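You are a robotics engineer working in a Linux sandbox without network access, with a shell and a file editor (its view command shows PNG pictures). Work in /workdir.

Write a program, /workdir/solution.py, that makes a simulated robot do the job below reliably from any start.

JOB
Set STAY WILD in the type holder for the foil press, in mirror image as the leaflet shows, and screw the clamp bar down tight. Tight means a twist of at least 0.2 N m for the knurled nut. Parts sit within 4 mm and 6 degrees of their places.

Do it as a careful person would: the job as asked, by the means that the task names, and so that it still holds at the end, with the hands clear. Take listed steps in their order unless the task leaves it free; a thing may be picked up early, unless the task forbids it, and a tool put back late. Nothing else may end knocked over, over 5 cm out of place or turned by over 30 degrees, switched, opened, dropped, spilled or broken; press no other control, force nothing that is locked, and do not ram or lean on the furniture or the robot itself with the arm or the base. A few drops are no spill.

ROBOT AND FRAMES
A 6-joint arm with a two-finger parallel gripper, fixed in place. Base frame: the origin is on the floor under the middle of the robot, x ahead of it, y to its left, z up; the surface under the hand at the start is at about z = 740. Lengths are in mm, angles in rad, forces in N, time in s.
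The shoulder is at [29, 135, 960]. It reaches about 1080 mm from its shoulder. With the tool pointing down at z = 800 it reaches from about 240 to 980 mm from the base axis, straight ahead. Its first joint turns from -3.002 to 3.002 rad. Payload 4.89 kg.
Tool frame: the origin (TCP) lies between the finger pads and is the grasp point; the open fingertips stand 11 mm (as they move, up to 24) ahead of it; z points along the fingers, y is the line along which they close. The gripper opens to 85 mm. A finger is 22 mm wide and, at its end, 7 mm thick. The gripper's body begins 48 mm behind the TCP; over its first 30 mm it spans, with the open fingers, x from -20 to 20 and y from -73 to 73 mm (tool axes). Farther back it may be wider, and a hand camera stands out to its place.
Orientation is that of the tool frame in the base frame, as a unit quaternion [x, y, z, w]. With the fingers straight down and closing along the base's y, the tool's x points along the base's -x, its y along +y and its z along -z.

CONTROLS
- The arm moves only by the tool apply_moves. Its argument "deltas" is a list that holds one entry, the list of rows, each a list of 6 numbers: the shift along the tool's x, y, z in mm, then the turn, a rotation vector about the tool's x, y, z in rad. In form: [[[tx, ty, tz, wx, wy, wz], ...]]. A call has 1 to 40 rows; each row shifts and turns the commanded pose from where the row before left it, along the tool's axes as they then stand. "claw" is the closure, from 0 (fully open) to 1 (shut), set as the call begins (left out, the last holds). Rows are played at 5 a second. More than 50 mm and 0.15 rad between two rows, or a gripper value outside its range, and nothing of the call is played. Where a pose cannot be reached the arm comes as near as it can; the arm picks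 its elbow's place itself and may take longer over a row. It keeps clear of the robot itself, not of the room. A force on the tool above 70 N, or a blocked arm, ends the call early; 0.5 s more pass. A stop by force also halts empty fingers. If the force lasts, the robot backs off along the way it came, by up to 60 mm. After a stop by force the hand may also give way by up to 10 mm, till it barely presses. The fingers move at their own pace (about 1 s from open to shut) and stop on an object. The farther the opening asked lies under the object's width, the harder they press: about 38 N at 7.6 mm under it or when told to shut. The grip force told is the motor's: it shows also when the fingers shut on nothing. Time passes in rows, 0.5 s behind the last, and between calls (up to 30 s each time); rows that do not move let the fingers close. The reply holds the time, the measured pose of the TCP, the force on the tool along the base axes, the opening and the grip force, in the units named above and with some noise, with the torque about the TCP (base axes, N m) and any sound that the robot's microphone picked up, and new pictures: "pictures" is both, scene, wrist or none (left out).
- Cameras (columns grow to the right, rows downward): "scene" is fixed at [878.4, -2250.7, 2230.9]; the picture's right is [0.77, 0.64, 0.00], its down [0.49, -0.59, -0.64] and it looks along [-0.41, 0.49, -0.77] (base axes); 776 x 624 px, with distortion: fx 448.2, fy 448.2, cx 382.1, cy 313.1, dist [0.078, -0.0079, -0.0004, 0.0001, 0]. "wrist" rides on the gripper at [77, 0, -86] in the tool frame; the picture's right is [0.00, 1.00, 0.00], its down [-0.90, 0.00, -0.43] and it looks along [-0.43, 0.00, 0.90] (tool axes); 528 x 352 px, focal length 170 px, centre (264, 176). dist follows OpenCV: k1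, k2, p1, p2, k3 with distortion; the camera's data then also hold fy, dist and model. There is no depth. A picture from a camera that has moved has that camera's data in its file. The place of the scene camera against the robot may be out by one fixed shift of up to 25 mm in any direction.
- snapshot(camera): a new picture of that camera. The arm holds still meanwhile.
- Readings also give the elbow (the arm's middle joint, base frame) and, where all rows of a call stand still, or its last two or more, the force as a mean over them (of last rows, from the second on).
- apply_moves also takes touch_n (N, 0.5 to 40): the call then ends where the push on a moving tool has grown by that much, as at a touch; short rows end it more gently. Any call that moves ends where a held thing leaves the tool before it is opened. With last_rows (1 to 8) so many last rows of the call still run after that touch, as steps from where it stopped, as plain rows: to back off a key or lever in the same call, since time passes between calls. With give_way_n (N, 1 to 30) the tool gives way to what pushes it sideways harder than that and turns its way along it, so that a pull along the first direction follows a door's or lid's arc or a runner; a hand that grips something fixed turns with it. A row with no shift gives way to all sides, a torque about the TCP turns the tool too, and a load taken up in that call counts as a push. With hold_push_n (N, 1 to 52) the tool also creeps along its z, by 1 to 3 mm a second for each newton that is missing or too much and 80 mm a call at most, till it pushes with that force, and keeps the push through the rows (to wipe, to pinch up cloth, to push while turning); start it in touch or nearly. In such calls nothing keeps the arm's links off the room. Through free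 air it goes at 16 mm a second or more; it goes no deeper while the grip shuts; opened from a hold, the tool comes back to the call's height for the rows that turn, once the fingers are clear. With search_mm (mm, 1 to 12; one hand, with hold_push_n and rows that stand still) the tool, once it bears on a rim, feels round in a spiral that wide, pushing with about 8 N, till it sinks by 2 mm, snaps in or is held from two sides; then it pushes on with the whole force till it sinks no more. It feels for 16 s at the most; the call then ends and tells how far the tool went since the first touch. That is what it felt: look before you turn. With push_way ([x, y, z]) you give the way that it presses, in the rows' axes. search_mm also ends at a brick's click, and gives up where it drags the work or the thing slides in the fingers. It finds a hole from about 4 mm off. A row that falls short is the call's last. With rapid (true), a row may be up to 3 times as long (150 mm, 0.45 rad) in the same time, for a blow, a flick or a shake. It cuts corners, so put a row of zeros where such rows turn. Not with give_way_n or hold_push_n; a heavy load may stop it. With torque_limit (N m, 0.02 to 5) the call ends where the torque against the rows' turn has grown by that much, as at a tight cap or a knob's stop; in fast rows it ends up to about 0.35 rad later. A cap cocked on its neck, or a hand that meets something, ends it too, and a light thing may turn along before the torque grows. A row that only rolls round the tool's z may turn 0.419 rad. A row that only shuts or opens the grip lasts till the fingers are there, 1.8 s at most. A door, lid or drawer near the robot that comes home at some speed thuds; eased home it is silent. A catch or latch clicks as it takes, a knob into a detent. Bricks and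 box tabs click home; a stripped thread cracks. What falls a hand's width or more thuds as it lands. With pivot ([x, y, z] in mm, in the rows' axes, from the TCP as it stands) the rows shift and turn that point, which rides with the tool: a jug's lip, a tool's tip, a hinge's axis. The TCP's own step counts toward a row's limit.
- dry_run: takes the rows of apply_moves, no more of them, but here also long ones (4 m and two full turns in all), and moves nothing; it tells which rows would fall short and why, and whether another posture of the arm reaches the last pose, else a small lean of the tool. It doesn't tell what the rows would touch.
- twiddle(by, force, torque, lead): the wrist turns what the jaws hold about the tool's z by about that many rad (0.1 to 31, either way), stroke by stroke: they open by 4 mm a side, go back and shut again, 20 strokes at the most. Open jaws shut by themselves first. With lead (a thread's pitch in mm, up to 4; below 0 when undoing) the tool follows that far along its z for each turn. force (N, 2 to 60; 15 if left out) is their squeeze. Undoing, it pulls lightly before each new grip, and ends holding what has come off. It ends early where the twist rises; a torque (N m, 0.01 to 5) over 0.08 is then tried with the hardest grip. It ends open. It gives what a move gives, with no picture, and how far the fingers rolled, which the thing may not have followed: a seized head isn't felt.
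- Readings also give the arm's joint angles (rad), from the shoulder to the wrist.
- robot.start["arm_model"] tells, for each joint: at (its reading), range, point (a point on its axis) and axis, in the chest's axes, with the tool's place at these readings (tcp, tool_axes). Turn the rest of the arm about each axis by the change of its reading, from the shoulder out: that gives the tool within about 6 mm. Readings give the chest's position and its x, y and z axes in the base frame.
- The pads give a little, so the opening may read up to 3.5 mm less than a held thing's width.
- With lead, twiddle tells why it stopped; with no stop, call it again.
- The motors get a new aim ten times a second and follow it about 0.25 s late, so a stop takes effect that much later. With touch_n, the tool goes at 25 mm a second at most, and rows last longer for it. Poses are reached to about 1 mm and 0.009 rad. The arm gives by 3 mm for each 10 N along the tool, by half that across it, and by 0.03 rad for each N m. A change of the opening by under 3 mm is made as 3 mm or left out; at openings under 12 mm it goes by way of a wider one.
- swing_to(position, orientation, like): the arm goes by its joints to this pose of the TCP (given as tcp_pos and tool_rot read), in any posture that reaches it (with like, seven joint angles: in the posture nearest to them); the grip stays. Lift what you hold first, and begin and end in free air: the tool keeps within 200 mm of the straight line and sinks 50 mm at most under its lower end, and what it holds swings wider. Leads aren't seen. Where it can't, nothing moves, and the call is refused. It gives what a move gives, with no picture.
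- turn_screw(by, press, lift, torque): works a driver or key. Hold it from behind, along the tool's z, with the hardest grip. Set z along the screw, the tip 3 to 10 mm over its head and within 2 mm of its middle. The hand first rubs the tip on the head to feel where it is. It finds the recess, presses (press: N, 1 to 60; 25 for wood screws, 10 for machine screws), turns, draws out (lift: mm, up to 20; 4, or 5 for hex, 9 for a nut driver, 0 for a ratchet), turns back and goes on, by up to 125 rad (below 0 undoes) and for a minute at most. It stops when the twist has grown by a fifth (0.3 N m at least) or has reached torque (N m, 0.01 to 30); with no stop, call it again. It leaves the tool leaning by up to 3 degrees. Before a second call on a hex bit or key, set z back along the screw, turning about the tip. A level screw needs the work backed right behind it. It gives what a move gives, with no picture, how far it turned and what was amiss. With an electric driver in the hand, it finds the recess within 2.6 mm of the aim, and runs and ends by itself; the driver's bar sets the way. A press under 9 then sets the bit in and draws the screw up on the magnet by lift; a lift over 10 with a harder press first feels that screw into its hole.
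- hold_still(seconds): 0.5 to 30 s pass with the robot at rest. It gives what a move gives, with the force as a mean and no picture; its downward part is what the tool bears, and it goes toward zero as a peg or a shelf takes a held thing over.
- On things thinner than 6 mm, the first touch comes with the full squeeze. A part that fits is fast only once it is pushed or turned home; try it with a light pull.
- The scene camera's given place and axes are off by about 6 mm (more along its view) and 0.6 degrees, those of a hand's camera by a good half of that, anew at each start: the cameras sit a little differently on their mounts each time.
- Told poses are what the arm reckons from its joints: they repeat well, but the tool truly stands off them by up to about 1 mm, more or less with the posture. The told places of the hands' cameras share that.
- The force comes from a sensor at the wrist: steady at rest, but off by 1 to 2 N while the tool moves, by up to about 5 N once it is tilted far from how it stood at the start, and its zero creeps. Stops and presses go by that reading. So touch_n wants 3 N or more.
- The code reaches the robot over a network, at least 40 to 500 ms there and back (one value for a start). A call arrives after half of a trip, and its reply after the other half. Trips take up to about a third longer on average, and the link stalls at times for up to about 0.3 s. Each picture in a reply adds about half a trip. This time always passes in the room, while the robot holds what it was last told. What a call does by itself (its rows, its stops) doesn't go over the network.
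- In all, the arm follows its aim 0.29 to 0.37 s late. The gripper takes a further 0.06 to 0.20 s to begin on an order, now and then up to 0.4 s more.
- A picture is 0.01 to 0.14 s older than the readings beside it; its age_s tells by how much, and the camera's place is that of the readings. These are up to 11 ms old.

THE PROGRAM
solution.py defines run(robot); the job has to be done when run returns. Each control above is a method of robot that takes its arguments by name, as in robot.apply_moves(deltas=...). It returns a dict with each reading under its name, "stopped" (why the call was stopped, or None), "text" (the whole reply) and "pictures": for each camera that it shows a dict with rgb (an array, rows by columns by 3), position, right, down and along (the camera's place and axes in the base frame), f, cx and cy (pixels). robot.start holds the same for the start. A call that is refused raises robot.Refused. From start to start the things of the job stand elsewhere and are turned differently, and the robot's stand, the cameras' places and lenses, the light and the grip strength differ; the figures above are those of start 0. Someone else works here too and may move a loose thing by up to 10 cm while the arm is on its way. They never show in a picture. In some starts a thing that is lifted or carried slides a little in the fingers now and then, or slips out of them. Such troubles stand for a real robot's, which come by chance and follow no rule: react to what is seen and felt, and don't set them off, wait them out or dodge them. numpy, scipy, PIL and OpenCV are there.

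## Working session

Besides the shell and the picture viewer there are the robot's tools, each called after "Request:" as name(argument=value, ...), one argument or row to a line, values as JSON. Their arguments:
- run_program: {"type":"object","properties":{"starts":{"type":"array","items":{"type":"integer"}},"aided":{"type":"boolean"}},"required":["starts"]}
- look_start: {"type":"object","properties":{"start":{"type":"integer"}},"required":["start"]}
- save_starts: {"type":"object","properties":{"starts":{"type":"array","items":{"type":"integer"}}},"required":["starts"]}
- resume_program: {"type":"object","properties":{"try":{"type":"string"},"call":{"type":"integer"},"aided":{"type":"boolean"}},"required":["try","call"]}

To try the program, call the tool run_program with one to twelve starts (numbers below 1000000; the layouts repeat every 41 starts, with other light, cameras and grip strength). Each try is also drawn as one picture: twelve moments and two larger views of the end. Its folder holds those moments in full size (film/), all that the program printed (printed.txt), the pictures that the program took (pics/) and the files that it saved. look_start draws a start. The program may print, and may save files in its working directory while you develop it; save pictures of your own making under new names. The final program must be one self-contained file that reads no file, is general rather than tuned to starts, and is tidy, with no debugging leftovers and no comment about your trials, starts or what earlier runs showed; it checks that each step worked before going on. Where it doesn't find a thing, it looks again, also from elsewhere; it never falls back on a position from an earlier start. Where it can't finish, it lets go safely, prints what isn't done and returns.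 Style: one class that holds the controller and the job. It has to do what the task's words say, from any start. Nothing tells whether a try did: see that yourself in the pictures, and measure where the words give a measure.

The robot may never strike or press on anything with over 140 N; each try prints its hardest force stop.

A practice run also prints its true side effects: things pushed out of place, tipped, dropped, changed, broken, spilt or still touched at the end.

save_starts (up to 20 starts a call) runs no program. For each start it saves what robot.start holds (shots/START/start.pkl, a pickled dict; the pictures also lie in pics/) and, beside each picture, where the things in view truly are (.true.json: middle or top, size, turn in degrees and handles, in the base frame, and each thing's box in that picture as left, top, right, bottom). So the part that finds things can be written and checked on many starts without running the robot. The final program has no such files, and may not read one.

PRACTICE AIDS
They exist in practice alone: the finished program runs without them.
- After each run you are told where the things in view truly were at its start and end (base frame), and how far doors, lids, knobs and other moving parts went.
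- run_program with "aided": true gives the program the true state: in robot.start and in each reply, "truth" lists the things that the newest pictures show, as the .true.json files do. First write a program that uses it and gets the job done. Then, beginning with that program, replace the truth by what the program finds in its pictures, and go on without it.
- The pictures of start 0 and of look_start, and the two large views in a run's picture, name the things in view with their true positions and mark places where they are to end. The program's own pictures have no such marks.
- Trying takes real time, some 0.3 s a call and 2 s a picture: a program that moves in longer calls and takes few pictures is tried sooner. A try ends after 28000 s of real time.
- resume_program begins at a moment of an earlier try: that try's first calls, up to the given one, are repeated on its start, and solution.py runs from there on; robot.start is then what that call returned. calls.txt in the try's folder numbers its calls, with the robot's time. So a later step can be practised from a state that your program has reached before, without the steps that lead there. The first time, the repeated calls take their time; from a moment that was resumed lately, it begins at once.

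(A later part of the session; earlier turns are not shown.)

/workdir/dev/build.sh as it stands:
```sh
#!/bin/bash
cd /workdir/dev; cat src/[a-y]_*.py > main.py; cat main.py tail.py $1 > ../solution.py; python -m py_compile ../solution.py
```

```bash
cd /workdir/dev && cat src/g_plan.py; cat tail.py d2.py d3.py final.py off.py
```

```text
    # ------------------------------------------------------------ planning grasps

    def places_for(self, name):
        """The poses, all as good as each other, in which a part is to end."""
        if name in NUTS:
            seat = shift((STUD_X, -STUD_X)[NUTS.index(name)], STUD_Y, LEDGE_TOP + BAR_HEIGHT)
            return [self.holder.pose @ seat @ turn(z=yaw) for yaw in NUT_TURNS]
        if name == 'bar':
            return [self.holder.pose @ shift(0, STUD_Y, LEDGE_TOP) @ turn(z=yaw) for yaw in (0, np.pi)]
        x = POCKET_END - sum(WIDTH[letter] for letter in LINE[:LINE.index(name)]) - WIDTH[name] / 2
        return [self.holder.pose @ shift(x, (POCKET_FRONT + POCKET_BACK) / 2, FLOOR)]

    def best_place(self, name, grasp):
        """That place for a part where the hand has room and its last joint is least turned, if there is one."""
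        tall = [part for part in self.furniture if part.name in ('tote', 'leaflet')]
        options = []
        for place in self.places_for(name):
            tool = self.leaned(place @ grasp.tool, place[:3, 3], 0.1)
            gap = self.clearance(self.swept([tool, shift(z=HOVER) @ tool], grasp.width + 14), tall, 30)
            if gap > 0 and self.reachable(tool):
                options.append((abs(self.posture(tool)[2] + 0.3) - gap / 20, place))
        return min(options, key=lambda option: option[0])[1] if options else None

    def bumps_at(self, tool):
        """How often the fingers have met something on their way to about this pose."""
        return sum(length((tool - other)[:3] @ (0, 0, 20, 1)) < 10 and abs(tool[:3, 1] @ other[:3, 1]) > 0.98
                   for other in self.bumps)

    def approach(self, part, grasp, skew=(0, 0, 0)):
        """The tool's pose for a grasp and an opening with which the hand can come and go, or None.

        skew turns the fingers out of line with the part, which then has to yield as they close.
        """
        tool = part.pose @ grasp.tool @ swung(np.eye(4), pads_at(grasp.width), skew)
        if self.posture(tool)[1] < -250 * part.shape.play:
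            return None
        tool = self.leaned(tool, middle_of(part), part.shape.play)
        tools = np.array([tool @ shift(z=-HOVER * share) for share in (0, 0.3, 0.6, 1)]
                         + [shift(z=HOVER * share) @ tool for share in (0.5, 1)])
        others = self.obstacles(part)
        if (-tool[2, 2] < np.cos(MOST_TILT) or not self.reachable(tool) or not self.reachable(tools, -8).all()
                or self.clearance(self.swept([tool], grasp.width), others, 1) < 0):
            return None
        for opening in grasp.width + np.array([20, 14, 9])[self.bumps_at(tool):]:
            if any(skew) and self.clearance(self.swept(tools[:4], opening), [part]) < 0:
                break
            gap = self.clearance(self.swept(tools, opening), others, 4)
            if gap >= 0:
                merit = grasp.merit + gap / 4 + (opening - grasp.width) / 10 - abs(self.posture(tool)[2]) / 10
                return SimpleNamespace(grasp=grasp, tool=tool, opening=opening, merit=merit)
        return None

    def direct_approach(self, part):
        """The best approach with which a part can go straight to its place, or None."""
        options = [self.approach(part, grasp) for grasp in part.shape.fitting]
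        step = NUTS[NUTS[0] in self.done] if part.shape is NUT else part.name
        options = [option for option in options if option and self.best_place(step, option.grasp) is not None]
        return max(options, default=None, key=lambda option: option.merit)

    @staticmethod
    def all_grasps(part):
        """The grasps that come from above and leave enough of the part's faces between the pads, firmest first."""
        grasps = list(part.shape.fitting)
        for (frame, width, face), angle in itertools.product(part.shape.grips, np.radians(np.arange(0, 360, 7.5))):
            axes = frame @ turn(y=angle)
            tilt = np.arccos(np.clip(-(part.pose @ axes)[2, 2], -1, 1))
            if tilt > MOST_TILT:
                continue
            points = carry(inverse(axes) @ frame, np.insert(face, 1, 0, axis=1))
            middle = carry(inverse(axes), part.shape.middle[None])[0]
            for side, depth in itertools.product(np.arange(-14, 14.1, 1.75), np.arange(-10, 12.1, 1.5)):
                pressed = points[(np.abs(points[:, 0] - side) < 11) & (points[:, 2] < depth)]
                if len(pressed) > 20:
                    merit = (2 * np.log(min(len(pressed), 250) / 250) - length((pressed.mean(0) - middle)[::2]) / 10
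                             - abs(side - pressed[:, 0].mean()) / 10 - tilt)
                    grasps.append(make_grasp(axes @ shift(side, 0, depth - tip_ahead(width)), width, merit))
        return sorted(grasps, key=lambda grasp: -grasp.merit)

    def clears(self, part, grasp, poses):
        """Whether a grasp keeps the fingers off the rest of the part, and off the ground in each of its poses."""
        balls = hand_balls(round(grasp.width))
        for pose in poses:
            tool = pose @ grasp.tool
            floor = lowest_of(make_part(part.shape, pose))
            if -tool[2, 2] < np.cos(MOST_TILT) or (carry(tool, balls[:, :3])[:, 2] - balls[:, 3]).min() < floor + 1.7:
                return False
        balls = hand_balls(round(grasp.width + 6))
        balls = np.c_[carry(grasp.tool, balls[:, :3]), balls[:, 3]]
        return self.clearance(balls, [make_part(part.shape, shift())]) >= 0

    def free_spots(self, part):
        """A few level spots with room all round, on the boards or else beside the holder."""
        on_board = np.insert(patch(-105, 105, -75, 75, 15), 2, BOARD_HEIGHT, axis=1)
        beside = np.array([(x, y, 0) for x in (-60, 0, 60) for y in (-85, 85)])
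        spots = [carry(board.pose, on_board) for board in self.furniture if board.shape is BOARD]
        spots = np.vstack(spots or [carry(self.holder.pose, beside)])
        others = [other for other in self.obstacles(part) if other.name not in ('board', 'table')]
        room = np.array([self.clearance(np.array([[*spot + 10 * UP, 0]]), others, 70) for spot in spots])
        merits = (room - np.maximum(length((spots - self.shoulder)[:, :2]) - 700, 0) / 5
                  - length(spots - middle_of(part)) / 30)
        chosen = []
        for spot in spots[np.argsort(-merits)]:
            if len(chosen) < 3 and all(length(spot - other) > 50 for other in chosen):
                chosen.append(spot)
        return chosen

    def stand_for(self, part, grasp, rest, spots):
        """A pose on a free spot in which a part can be put down, and from where it can go on; or None."""
        start = part.pose @ grasp.tool
        for spot in spots:
            poses = [shift(*spot) @ turn(z=yaw) @ rest for yaw in np.arange(18) * np.pi / 9]
            for pose in sorted(poses, key=lambda pose: apart(start, pose @ grasp.tool)[1]):
                with self.supposing(part, pose) as moved:
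                    option = self.approach(moved, grasp)
                    body = np.insert(carry(shift(z=4) @ pose, part.shape.points), 3, 0, axis=1)
                    if (option and self.reachable(option.tool, 20) and option.opening > grasp.width + 10
                            and self.clearance(body, self.obstacles(moved)) > 0):
                        if self.direct_approach(moved) if upright(moved) else self.detour(moved, part.shape.rests[:1]):
                            return pose
        return None

    @contextmanager
    def supposing(self, part, pose):
        """Lets the planning go on as if a part lay at another pose."""
        parts, moved = self.parts, make_part(part.shape, pose, part.name)
        self.parts = [other for other in parts if other is not part] + [moved]
        try:
            yield moved
        finally:
            self.parts = parts

    def detour(self, part, rests, skew=0.0):
        """An approach to a part with which it can be put down in a better way, and that way; or None."""
        grasps, spots = self.all_grasps(part)[::5 if skew else 1], self.free_spots(part)
        skews = np.insert(ring(skew, 8 if skew else 1), 1, 0, axis=1)
        for rest in rests:
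            usable = (make_grasp(grasp.tool @ turn(z=flip), grasp.width, grasp.merit) for grasp in grasps
                      if self.clears(part, grasp, [rest, part.pose]) for flip in (0, np.pi))
            options = filter(None, (self.approach(part, grasp, skew) for grasp in usable for skew in skews))
            for option in sorted(itertools.islice(options, 24), key=lambda option: -option.merit)[:6]:
                if self.stand_for(part, option.grasp, rest, spots) is not None:
                    return option, rest
        return None



# ---- development logger
import pickle, time, traceback
class Recorder:
    def __init__(s, robot):
        s.J = None; s.S = {}; s._r = robot; s.Refused = robot.Refused; s.log = []; s.start = s._keep('start', {}, robot.start)
    def _keep(s, name, args, reply):
        J = s.J; P = lambda p: (p.name, p.pose.copy()) if p is not None else None
        if J is not None and J.holder: s.S[len(s.log) - 1] = dict(mount=J.mount.copy(), white=J.white.copy(), holder=P(J.holder), furniture=[P(p) for p in J.furniture], parts=[P(p) for p in J.parts if p.name], done=list(J.done), held=P(J.held), width=getattr(J.held, 'width', None))
        l = {k: v for k, v in reply.items()}; l['call'] = name; l['args'] = args
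        if l.get('pictures'): l['pictures'] = {k: v for k, v in l['pictures'].items() if k == 'wrist'}
        s.log.append(l); return {k: v for k, v in reply.items() if k != 'truth'}
    def __getattr__(s, name):
        return lambda **a: s._keep(name, a, getattr(s._r, name)(**a))
def run(robot):
    np.set_printoptions(precision=2, suppress=True, linewidth=220, legacy='1.25')
    rec = Recorder(robot); out = open('out.txt', 'w')
    def note(self, *w):
        print('%4d %6.1f' % (len(rec.log) - 1, rec.log[-1]['t']), *[round(float(x), 2) if isinstance(x, (float, np.floating)) else x for x in w], file=out, flush=True)
    TypeSetter.note = note
    J = TypeSetter(rec); rec.J = J; t0 = time.process_time()
    try: dev(J)
    except Exception: traceback.print_exc(file=out); print('CRASH', traceback.format_exc()[-300:])
    finally:
        J.note('cpu', time.process_time() - t0); pickle.dump(rec.log, open('log.pkl', 'wb')); pickle.dump(rec.S, open('state.pkl', 'wb'))
def dev(J): J.run()
# stress test: drops parts on the way, does not screw the nuts down
class Cap(BaseException): pass
def dev(J):
    seed = int(abs(J.robot.start['truth'][0]['centre'][0]) + 7 * abs(J.tool[0, 3])) if 'truth' in J.robot.start else int(abs(J.tool[0, 3] * 13 + J.tool[1, 3] * 7))
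    rng = np.random.default_rng(seed + SALT)
    plan = {str(n): 1 for n in rng.choice(list(LINE), NBLOCK, replace=False)}
    plan.update({'bar': int(rng.random() < PBAR), NUTS[0]: NNUT, NUTS[1]: NNUT})
    hover, read = J.hover_over, J.read
    def capped(reply):
        read(reply)
        if reply['t'] > CAP: raise Cap()
    def hover_over(name, height):
        if plan.get(name, 0) > 0:
            plan[name] -= 1
            target = J.tool_for(J.best_place(name, J.held_grasp()) @ shift(z=height))
            stops = J.route(target, J.opening)
            poses = [t for a, b in zip([J.tool] + stops, stops) for t in J.line(a, b, 20)]
            cut = max(1, int(len(poses) * rng.uniform(*SHARE)))
            J.move(*poses[:cut:2], poses[cut - 1])
            tilt = 0 if name == 'bar' else rng.uniform(0.5, 1.0) * rng.choice([1, 1, -1])
            pose = shift(z=25 * (tilt != 0)) @ J.tool @ turn(y=-tilt)
            if tilt and J.reachable(pose) and J.clearance(J.swept([pose], 45), J.obstacles()) > 3: J.move(pose)
            J.note('INJECT', name, tilt, J.held_in(J.holder.pose))
            J.held = None
            J.move(shift(*unit(poses[min(cut, len(poses) - 1)][:3, 3] - poses[cut - 1][:3, 3]) * (20, 20, 0)) @ J.tool, opening=J.opening + 16)
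            raise Mishap('dropped for the test')
        return hover(name, height)
    def set_nut(name):
        place = J.hover_over(name, 35); J.lower_onto_stud(place); J.let_go(36); J.back_off(50)
    J.hover_over, J.read, J.set_nut = hover_over, capped, set_nut
    try: J.run()
    except Cap: J.note('CAPPED'); print('capped')
SALT, NBLOCK, PBAR, NNUT, SHARE, CAP = 1, 3, 0.3, 1, (0.2, 1.0), 2600
import re,glob,ast,sys
src=''.join(open(f).read() for f in sorted(glob.glob('/workdir/dev/src/[a-y]_*.py')))
src=src.replace("    def note(self, *words):\n        pass\n","")
src=''.join(l for l in src.splitlines(True) if not l.strip().startswith('self.note('))
src=re.sub(r'\n\n\n+(    \S)',r'\n\n\1',src)
src=re.sub(r'(\S)\n(    # -----)',r'\1\n\n\2',src)
src=re.sub(r'(\S)\n+(class |# -----)',r'\1\n\n\n\2',src)
src=src.rstrip('\n')+'\n\n\ndef run(robot):\n    TypeSetter(robot).run()\n'
open(sys.argv[1] if len(sys.argv)>1 else '/workdir/dev/final_out.py','w').write(src)
tree=ast.parse(src)
for i,l in enumerate(src.split('\n'),1):
    if len(l)>120: print(i,len(l),l)
words=re.findall(r'[A-Za-z_]\w*',src)
from collections import Counter
C=Counter(words)
for n in ast.walk(tree):
    if isinstance(n,(ast.FunctionDef,ast.ClassDef)) and C[n.name]<2: print('unused',n.name)
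    if isinstance(n,ast.Name) and isinstance(n.ctx,ast.Store) and C[n.id]<2: print('unused',n.id)
    if isinstance(n,ast.Attribute) and isinstance(n.ctx,ast.Store) and C[n.attr]<2: print('unused attr',n.attr)
    if isinstance(n,ast.alias) and C[n.asname or n.name]<2: print('unused import',n.name)
    if isinstance(n,ast.FunctionDef):
        st={m.id for m in ast.walk(n) if isinstance(m,ast.Name) and isinstance(m.ctx,ast.Store)}|{a.arg for a in n.args.args}
        ld={m.id for m in ast.walk(n) if isinstance(m,ast.Name) and isinstance(m.ctx,ast.Load)}
        for v in st-ld-{'_'}: print('unused local',n.name,v)
print(len(src.split('\n')),'lines')
import sys,glob,pickle,time,numpy as np,cv2
from types import SimpleNamespace
src=''.join(open(f).read() for f in sorted(glob.glob('/workdir/dev/src/[a-y]_*.py')))
import os
_f=f'/tmp/main_{os.getpid()}.py'; open(_f,'w').write(src); exec(compile(src,_f,'exec'))
np.set_printoptions(precision=2,suppress=True,linewidth=200)
def logs(run): return pickle.load(open(glob.glob(f'/workdir/runs/{run}/log.pkl')[0],'rb'))
def make(L):
    J=TypeSetter(SimpleNamespace(start=L[0])); J.note=lambda *a:print('  ',*a); return J
def pic(J,l): J.read(l); return J.picture()
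def truth(L):
    T={}
    for l in L:
        for t in l.get('truth') or []: T.setdefault(t['name']+(str(t['centre'][:2]) if 'nut' in t['name'] else ''),t)
    return T
def yaw(T): return np.degrees(np.arctan2(T[1,0],T[0,0]))
def setup(s,run='012'):
    """J with holder, furniture; survey results; close pictures with their log entries"""
    import os
    L=logs(f'{run}_start{s}'); J=make(L); f=f'/workdir/dev/cache_{run}_{s}.pkl'
    k=int(open(glob.glob(f'/workdir/runs/{run}_start{s}/out.txt')[0]).read().split()[0])
    PL=[(i,l) for i,l in enumerate(L) if l.get('pictures') and i>0]
    cal=[l for i,l in PL if i<=k][-7:]; rest=[l for i,l in PL if i>k]
    if os.path.exists(f):
        d=pickle.load(open(f,'rb')); J.mount,J.white=J.told_mount@d["m"],d["w"]; J.holder=make_part(HOLDER,d['h'],'holder')
        J.furniture=[make_part({'table':TABLE_TOP,'board':BOARD,'tote':TOTE,'leaflet':LEAFLET}[n],p,n) for n,p in d['f']]
    else:
        note=J.note; J.note=lambda *a:None
        P=[pic(J,l) for l in cal]; rail,_=J.match_rail([P[0]],J.bearing(np.array(truth(L)['type holder']['centre'])))
        J.holder=J.fit_holder(rail,P,True)
        b,bar,n,_=J.digest([pic(J,l) for l in rest[:13]]); J.note=note
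        d=dict(m=inverse(J.told_mount)@J.mount,w=J.white,h=J.holder.pose,f=[(p.name,p.pose) for p in J.furniture],b=b,bar=bar,n=n); pickle.dump(d,open(f,'wb'))
    close=[]
    for l in rest[13:]:
        p=pic(J,l); p.log=l; close.append(p)
    return J,L,d,close,rest[:13]
def good_views(J,point,pictures,count=3):
    good=[]
    for p in reversed(pictures):
        if J.shows(p,point) and all(length(unit(J.camera(p)[:3,3]-point)-unit(J.camera(o)[:3,3]-point))>0.3 for o in good): good.append(p)
    return good[:count+1]
def crop(J,p,point,im=None,R=36,Z=3):
    im=p.rgb if im is None else im
    c=project(J.lens,carry(inverse(J.camera(p)),point[None]))[0]
    M=np.array([[Z,0,Z*(R-c[0])],[0,Z,Z*(R-c[1])]],float)
    return cv2.warpAffine(im,M,(2*R*Z,2*R*Z),flags=cv2.INTER_CUBIC),M
def sheet(ims,n,name='m.png'):
    ims=[np.clip(i if i.ndim==3 else np.dstack([i]*3),0,255).astype(np.uint8) for i in ims]
    ims+= [np.zeros_like(ims[0])]*(-len(ims)%n)
    cv2.imwrite('/workdir/dev/'+name,np.vstack([np.hstack(ims[i:i+n]) for i in range(0,len(ims),n)])[...,::-1])
STARTS=(1,2,3,4,5,6,9,10,11,15,18,23)
def state(run,k,L=None):
    L=L or logs(run); S=pickle.load(open(f'/workdir/runs/{run}/state.pkl','rb')); d=S[max(i for i in S if i<=k)]; J=make(L)
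    J.mount,J.white,J.done=d['mount'],d['white'],d['done']; J.holder=make_part(HOLDER,d['holder'][1],'holder')
    J.furniture=[make_part({'table':TABLE_TOP,'board':BOARD,'tote':TOTE,'leaflet':LEAFLET}[n],p,n) for n,p in d['furniture']]
    J.parts=[make_part(shape_of(n),p,n) for n,p in d['parts']]
    if d['held']: J.held=make_part(shape_of(d['held'][0]),d['held'][1],d['held'][0]); J.held.width=d['width']
    J.read(L[k]); return J,L
def surveys(run):
    """the picture lists of all surveys in a run, with the call at their end"""
    L=logs(run); ks=[int(l.split()[0]) for l in open(f'/workdir/runs/{run}/out.txt') if ' leaflet ' in l]; out=[]
    for k in ks:
        J,_=state(run,k+1,L); idx=[i for i in range(k+1) if L[i].get('pictures')][-13:]
        out.append((k,J,[pic(J,L[i]) for i in idx]))
    return L,out
```

```bash
cd /workdir/dev && cat src/h_job.py
```

```text
    # ------------------------------------------------------------ handling parts

    def confirm(self, part, picture):
        """Refines the pose of a part that should not have moved, and fails if the picture does not show it there."""
        seen = self.fit(part, [picture], sliding_give(part.pose[2, :3]), (5, 3, 2, 1.5), covers=self.obstacles(part))
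        distance, angle = apart(part.pose, seen.pose)
        self.note('confirm', part.name, seen.support, seen.mark_support, seen.count, twist(inverse(part.pose) @ seen.pose))
        if seen.support < part.shape.plain or distance > 5 or (angle > 0.15 and part.shape is not NUT):
            raise Mishap('the part is not where it was')
        part.pose = placed(part.pose, seen.pose[:3, 3]) if part.shape is NUT else seen.pose

    def check_hold(self, picture):
        """Measures how far the held part has slid down between the pads, and tells whether it is seen there."""
        held = self.held
        across, up = held.pose[1, :3], self.carried().pose[2, :3]
        down = unit(across * (across @ up) - up)
        give = block_diag(0.3 * np.eye(3) + 5 * np.outer(down, down), 0.005 * np.eye(3))
        guesses = [make_part(held.shape, self.carried().pose @ shift(*slide * down)) for slide in (0, 3.5, 7)]
        fits = [self.fit(guess, [picture], give, (4, 2.5, 1.5)) for guess in guesses]
        seen = fits[np.argmax([fit.support - 0.03 * k for k, fit in enumerate(fits)])]
        self.note('hold', held.name, np.array([f.support for f in fits]), seen.count, 'slid', twist(inverse(self.carried().pose) @ seen.pose))
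        plain = seen.support > held.shape.plain - 0.05
        if plain and held.shape is not BAR and apart(self.carried().pose, seen.pose)[0] > 1.0:
            held.pose = inverse(self.tool) @ seen.pose
        return plain

    def pick(self, part, approach):
        """Takes a part and lifts it."""
        offset = inverse(part.pose) @ approach.tool
        self.in_doubt = part
        self.confirm(part, self.travel(approach.tool @ shift(z=-HOVER), approach.opening, look=True))
        for _ in range(3):
            if self.feel(part.pose @ offset, force=5.0, look=True):
                self.bumps.append(part.pose @ offset)
                raise Mishap('the fingers met something on their way to the part')
            self.confirm(part, self.picture())
            if apart(self.tool, part.pose @ offset)[0] < 1.2:
                break
        self.move(opening=0)
        width = approach.grasp.width
        self.note('closed', self.opening, self.reply['finger_force'], twist(inverse(part.pose @ offset) @ self.tool))
        if not width - 3.5 < self.opening < width + 2:
            raise Mishap('the fingers did not close on the part')
        pose = inverse(self.tool) @ part.pose
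        closing = pose @ approach.grasp.tool
        pads = carry(closing, pads_at(width)[None])[0]
        pose = shift(y=-pads[1]) @ swung(pose, pads, turn_onto(closing[:3, 1], np.array([0, 1, 0])))
        self.forget(part)
        self.held = make_part(part.shape, pose, part.name)
        self.held.width, self.held.origin = width, part.pose
        self.move(shift(z=HOVER) @ self.tool, step=12)

    def carried(self):
        """The held part in the base frame."""
        return make_part(self.held.shape, self.tool @ self.held.pose, self.held.name)

    def held_grasp(self):
        return make_grasp(inverse(self.held.pose), self.held.width)

    def tool_for(self, pose):
        """The tool's pose that brings the held part to a pose."""
        return self.leaned(pose @ inverse(self.held.pose), pose[:3, 3], 0.1)

    def held_in(self, frame):
        """Where the held part is, in some frame."""
        return (inverse(frame) @ self.carried().pose)[:3, 3]

    def let_go(self, opening):
        """Opens the fingers, and returns the part that they held."""
        part, self.held = self.carried(), None
        self.move(opening=opening)
        return part

    def back_off(self, distance=HOVER):
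        """Draws the fingers straight back, and takes a picture."""
        return self.move(self.tool @ shift(z=-distance), step=10, look=True)

    def put_down(self, rests):
        """Puts the held part on a free spot, or else back where it was, and looks how it stands."""
        part, grasp = self.carried(), self.held_grasp()
        spots = self.free_spots(part)
        stands = (self.stand_for(part, grasp, rest, spots) for rest in rests)
        pose = next((stand for stand in stands if stand is not None), self.held.origin)
        self.note('put down', pose is not self.held.origin, pose[:3, 3], np.degrees(np.arccos(-self.tool_for(pose)[2, 2])))
        self.check_hold(self.travel(self.tool_for(shift(z=HOVER) @ pose), look=True))
        if not self.feel(self.tool_for(shift(z=6) @ pose)):
            self.feel(self.tool_for(shift(z=-5) @ pose), step=1.5)
        self.note('touched down', self.carried().pose[:3, 3] - pose[:3, 3])
        self.in_doubt = part = self.let_go(grasp.width + 12)
        self.parts.append(part)
        self.back_off()
        if part.shape is NUT:
            self.parts += filter(None, [self.read_nut(middle_of(part), [])])
        elif part.shape is not BAR:
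            self.add_block(middle_of(part), [])
        self.forget(part)

    def rearrange(self, part):
        """Puts a part that cannot go straight to its place down in a better way, or else a neighbour that hinders."""
        def distance(other):
            return length(middle_of(other) - middle_of(part))

        near = [other for other in self.parts if other.name and other.shape is not BAR and distance(other) < 65]
        for skew, other in itertools.product((0, 0.2, 0.35), sorted(near, key=distance)):
            plan = self.detour(other, other.shape.rests[:1] if upright(other) else other.shape.rests, skew)
            if plan:
                approach, rest = plan
                self.note('detour', other.name, 'skew', skew, approach.merit, approach.opening, approach.grasp.width, np.degrees(np.arccos(-approach.tool[2, 2])), rest[2, 2])
                self.pick(other, approach)
                self.put_down([rest, *other.shape.rests])
                return
        self.in_doubt = part
        raise Mishap('there is no room to take the part')

    # ------------------------------------------------------------ the steps of the job

    def holder_stands(self, picture):
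        """Whether most of what a picture shows of the holder and of the parts in it is where it was."""
        votes = 0
        for part in [self.holder, *self.set_parts()]:
            covers = [other for other in [self.carried(), *self.set_parts()] if other.name != part.name]
            seen = self.fit(part, [picture], sliding_give(UP), (5, 3, 2, 1.5), covers=covers)
            self.note('stands', part.name, seen.support, seen.count, apart(part.pose, seen.pose)[0])
            if seen.count > 15:
                votes += seen.count if seen.support > 0.4 and apart(part.pose, seen.pose)[0] < 3 else -seen.count
        return votes >= 0

    def hover_over(self, name, height):
        """Brings the held part over its place, checks the hold and the holder, and returns the place."""
        place = self.best_place(name, self.held_grasp())
        if place is None:
            raise Mishap('the part cannot be brought to its place as it is held')
        picture = self.travel(self.tool_for(place @ shift(z=height)), look=True)
        if not self.check_hold(picture):
            raise Mishap('the part does not sit in the fingers as it should')
        if not self.holder_stands(picture):
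            self.in_doubt = self.holder
            raise Mishap('the holder is not where it was')
        return place

    def set_block(self, letter):
        """Lowers the held block into the holder by touch, and slides it up to the line."""
        place = self.hover_over(letter, 42)
        last = letter == LINE[-1]
        aim = np.array([-1.8 if last else -3.0, -0.5])
        self.move(self.tool_for(place @ shift(*aim, 28)), step=6)
        for _ in range(7):
            below = self.tool_for(place @ shift(*aim, -6))
            if not self.feel(below, step=2.0):
                raise Mishap('the block does not meet the holder')
            if 3 <= self.held_in(place)[2] < RAIL_TOP - FLOOR - 1:
                self.feel(below, step=2.0, force=10.0)
            height = self.held_in(place)[2]
            self.note('down', self.held_in(place), self.reply['wrist_force'])
            if height < 3:
                break
            self.check_hold(self.move(shift(z=3) @ self.tool, step=3, look=True))
            if height > 13:
                aim += (-1.0, 0)
            elif height > LEDGE_TOP - FLOOR - 0.7:
                aim += (0.5 if last else -0.4, -0.8)
            else:
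                aim += (0, 0.9)
            self.move(self.tool_for(place @ shift(*aim, height + 3)), step=1.5)
        else:
            raise Mishap('the block does not go into the holder')
        if not last:
            self.feel(shift(*place[:3, 0] * (1.5 - self.held_in(place)[0]) + 0.3 * UP) @ self.tool, step=1.0)
            self.note('packed', self.held_in(place), self.reply['stopped'] is not None)
        self.let_go(34)
        self.check_block(letter, place)

    def in_place(self, part, name):
        """Whether a block or the bar sits in its place."""
        limits = (7, 0.035) if name == 'bar' else (3.8, 0.1)
        return any(np.less(apart(place, part.pose), limits).all() for place in self.places_for(name))

    def check_block(self, letter, place):
        """Backs off, and fails unless a block is seen in its place."""
        block = make_part(block_shape(letter), place)
        seen = self.fit(block, [self.back_off()], sliding_give(UP, 0.5), (5, 3, 2, 1.5), covers=self.obstacles())
        self.note('placed', letter, seen.support, seen.mark_support, seen.count, twist(inverse(place) @ seen.pose))
        if max(seen.support, seen.mark_support) < 0.4 or not self.in_place(seen, letter):
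            raise Mishap('the block does not sit in its place')

    def bar_tool(self, place, offsets):
        """The tool's pose that puts the held bar's two holes at some offsets from the tops of the studs."""
        one, other = HOLES + (STUD_TOP - LEDGE_TOP) * UP + offsets
        return self.tool_for(place @ shift(*(one + other) / 2) @ turn(*turn_onto(HOLES[1], other - one)))

    def thread(self, place, offsets, end):
        """Lowers one hole of the held bar over its stud, and feels by a push from the side whether it has caught."""
        chosen = np.eye(2)[end][:, None]
        self.move(self.bar_tool(place, offsets + chosen * (0, 0, 10)), step=4)
        self.feel(self.bar_tool(place, offsets), step=1.0)
        lowered, bar = self.tool, self.carried().pose
        heights = carry(inverse(place) @ bar, HOLES)[:, 2] - (STUD_TOP - LEDGE_TOP)
        aside = self.bar_tool(place, np.c_[offsets[:, :2], heights] + chosen * (0, 5.5, 0))
        caught = heights.mean() < offsets[:, 2].mean() + 3.5 and self.feel(aside, step=1.0, force=3.5)
        self.note('thread', end, (carry(inverse(place) @ bar, HOLES) - HOLES - 21 * UP).ravel(), caught, (carry(inverse(place) @ self.carried().pose, HOLES) - HOLES - 21 * UP)[end])
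        self.move(lowered)
        hole, pads = carry(bar, HOLES)[end], carry(lowered, pads_at(self.opening)[None])[0]
        if not caught and hole[2] < TABLE + STUD_TOP:
            # An end that stands on the stud has turned the bar between the pads.
            on_stud = np.r_[hole[:2], TABLE + STUD_TOP]
            self.held.pose = inverse(lowered) @ swung(bar, pads, turn_onto(hole - pads, on_stud - pads))
        return caught

    def set_bar(self):
        """Slips one hole of the held bar over its stud, then the other, and lets the bar go."""
        place = self.hover_over('bar', 45)
        for x, y in [(0, 0), *ring(1.8, 4, start=np.pi / 2, end=2.5 * np.pi), *ring(3, 8)]:
            if self.thread(place, np.array([(x, y, -6), (x, y, 7)]), 0):
                x, y, _ = carry(inverse(place) @ self.carried().pose, HOLES)[0] - HOLES[0]
                for side in (0, 1.8, -1.8, 3.3, -3.3):
                    if self.thread(place, np.array([(x, y, -6), (x, side, -6)]), 1):
                        self.let_go(34)
                        self.back_off(60)
                        return self.check_bar(place)
                break
        raise Mishap('the bar does not go onto the studs')

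    def check_bar(self, place):
        """Fails unless both ends of the bar are seen in their places."""
        bar = self.read_bar(place, (0,))
        self.note('bar seat', bar and twist(inverse(place) @ bar.pose))
        if not bar or not self.in_place(bar, 'bar'):
            raise Mishap('the bar does not sit in its place')

    def lower_onto_stud(self, place):
        """Lowers the held nut until it sits on the stud's thread, feeling for the stud if need be."""
        top = STUD_TOP + TABLE - place[2, 3]
        for offset in [(0, 0), *ring(2, 4)]:
            self.move(self.tool_for(place @ shift(*offset, top + 4)), step=6)
            self.feel(self.tool_for(place @ shift(*offset, top - 8)), step=1.0, force=5.0)
            self.note('stud', self.held_in(place) - top * UP, self.reply['stopped'] is not None)
            if self.held_in(place)[2] > top - 4:
                self.read(self.robot.apply_moves(deltas=[[[0.0] * 6] * 5], hold_push_n=8, search_mm=3))
                self.note('search', self.held_in(place) - top * UP, self.reply['stopped'])
            if self.held_in(place)[2] <= top - 4:
                return
            self.check_hold(self.move(shift(z=15) @ self.tool, step=4, look=True))
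        raise Mishap('the nut does not go onto the stud')

    def set_nut(self, name):
        """Sets the held nut on its stud, runs it down and tightens it."""
        place = self.hover_over(name, 24)
        self.lower_onto_stud(place)
        grip_height = self.held_grasp().tool[2, 3]
        self.held = None
        for _ in range(8):
            left = self.tool[2, 3] - grip_height - place[2, 3]
            turns = np.clip(left + 1, 1, 4.9)
            self.read(self.robot.twiddle(by=float(2 * np.pi * turns), force=15, torque=0.08, lead=1))
            self.note('twiddle', left, self.opening, self.reply['stopped'], self.reply['text'].split('\n')[-3:-1])
            if self.opening < 20:
                raise Mishap('the nut came off the stud')
            if (self.reply['stopped'] or left < 0.5) and self.tighten(place):
                return self.check_nut(place)
        raise RuntimeError(f'the {name} does not get tight')

    def check_nut(self, place):
        """Backs off, and fails unless a nut is seen right down on the bar; in doubt it is looked at from more sides."""
        def is_down(pictures):
            nut = self.fit(make_part(NUT, place), pictures, ON_STUD, (5, 3, 2, 1.5))
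            self.note('nut seat', len(pictures), nut.support, nut.pose[2, 3] - place[2, 3])
            return nut.support > NUT.plain and nut.pose[2, 3] < place[2, 3] + 3

        if not is_down([self.back_off(50)]) and not is_down(self.look_closely(place[:3, 3] + 12 * UP, [])):
            raise RuntimeError('the nut binds before it is down on the bar')

    def tighten(self, place):
        """Turns a nut on with the hardest grip, and tells whether it bore well over the twist asked for."""
        most = 0.0
        for _ in range(3):
            tool = self.leaned(place @ NUT.fitting[0].tool, place[:3, 3], 0.1)
            tool = tool @ turn(z=-0.6 - self.posture(tool)[2])
            self.move(placed(tool, np.r_[self.tool[:2, 3], tool[2, 3]]), step=4, opening=36)
            zero = np.mean([self.robot.hold_still(seconds=0.5)['wrist_torque'][2] for _ in range(3)])
            self.move(opening=0)
            twists = [0.0]
            while len(twists) < 30 and most < 1.45 * TIGHT:
                self.read(self.robot.apply_moves(deltas=[[[0, 0, 0, 0, 0, 0.03]]]))
                twists.append(self.reply['wrist_torque'][2] - zero)
                most = max(most, np.mean(twists[-2:]))
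            self.note('tighten', self.opening, zero, most, np.array(twists))
            self.move(opening=36)
            if not 0.5 * TIGHT < most < 1.35 * TIGHT:
                break
        return most > 1.2 * TIGHT

    # ------------------------------------------------------------ the job

    def recover(self):
        """After a mishap: puts down what the hand still holds, frees the hand, and forgets what may have moved."""
        doubted = self.in_doubt
        self.read(self.robot.apply_moves(deltas=[[[0.0] * 6]]))
        if self.held and self.opening > self.held.width - 4:
            self.move(shift(z=HOVER) @ self.tool, step=10)
            self.put_down(self.held.shape.rests)
        else:
            self.held = None
            if self.reply['finger_force'] > 5:
                self.move(opening=self.opening + 8)
            with suppress(Mishap):
                self.back_off()
        self.forget(doubted)
        if doubted is self.holder:
            self.follow_holder()

    def advance(self, name):
        """Does the next thing that a step needs, and tells whether the step is then done."""
        parts = self.known(name)
        if not parts:
            self.search(name)
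            return False
        if name not in NUTS and self.in_place(parts[0], name):
            self.forget(parts[0])
            return True
        for part in parts:
            approach = self.direct_approach(part)
            if approach:
                self.pick(part, approach)
                if name in NUTS:
                    self.set_nut(name)
                elif name == 'bar':
                    self.set_bar()
                else:
                    self.set_block(name)
                return True
        self.rearrange(parts[0])
        return False

    def install(self, name):
        """Finds a part and brings it to its place, trying again where something goes wrong."""
        upset = False
        for _ in range(24):
            try:
                if upset:
                    self.recover()
                    upset = False
                if self.advance(name):
                    self.done.append(name)
                    return
            except (Mishap, self.robot.Refused) as mishap:
                print(f'{name}: {mishap}')
                self.note('MISHAP', name, mishap, self.tool[:3, 3])
                upset = True
        raise RuntimeError(f'{name} could not be put in its place')

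    def run(self):
        try:
            self.find_holder()
            for name in STEPS:
                self.install(name)
            self.move(shift(z=80) @ self.tool)
            print('The line is set and the clamp bar is screwed down.')
        except Exception as trouble:
            print(f'Stopped: {trouble}. Not done: {", ".join(name for name in STEPS if name not in self.done)}.')
            self.in_doubt = None
            with suppress(Exception):
                self.recover()
```

```bash
cd /workdir/dev && ./build.sh d2.py && python final.py
```

```text
unused __init__
1701 lines
```

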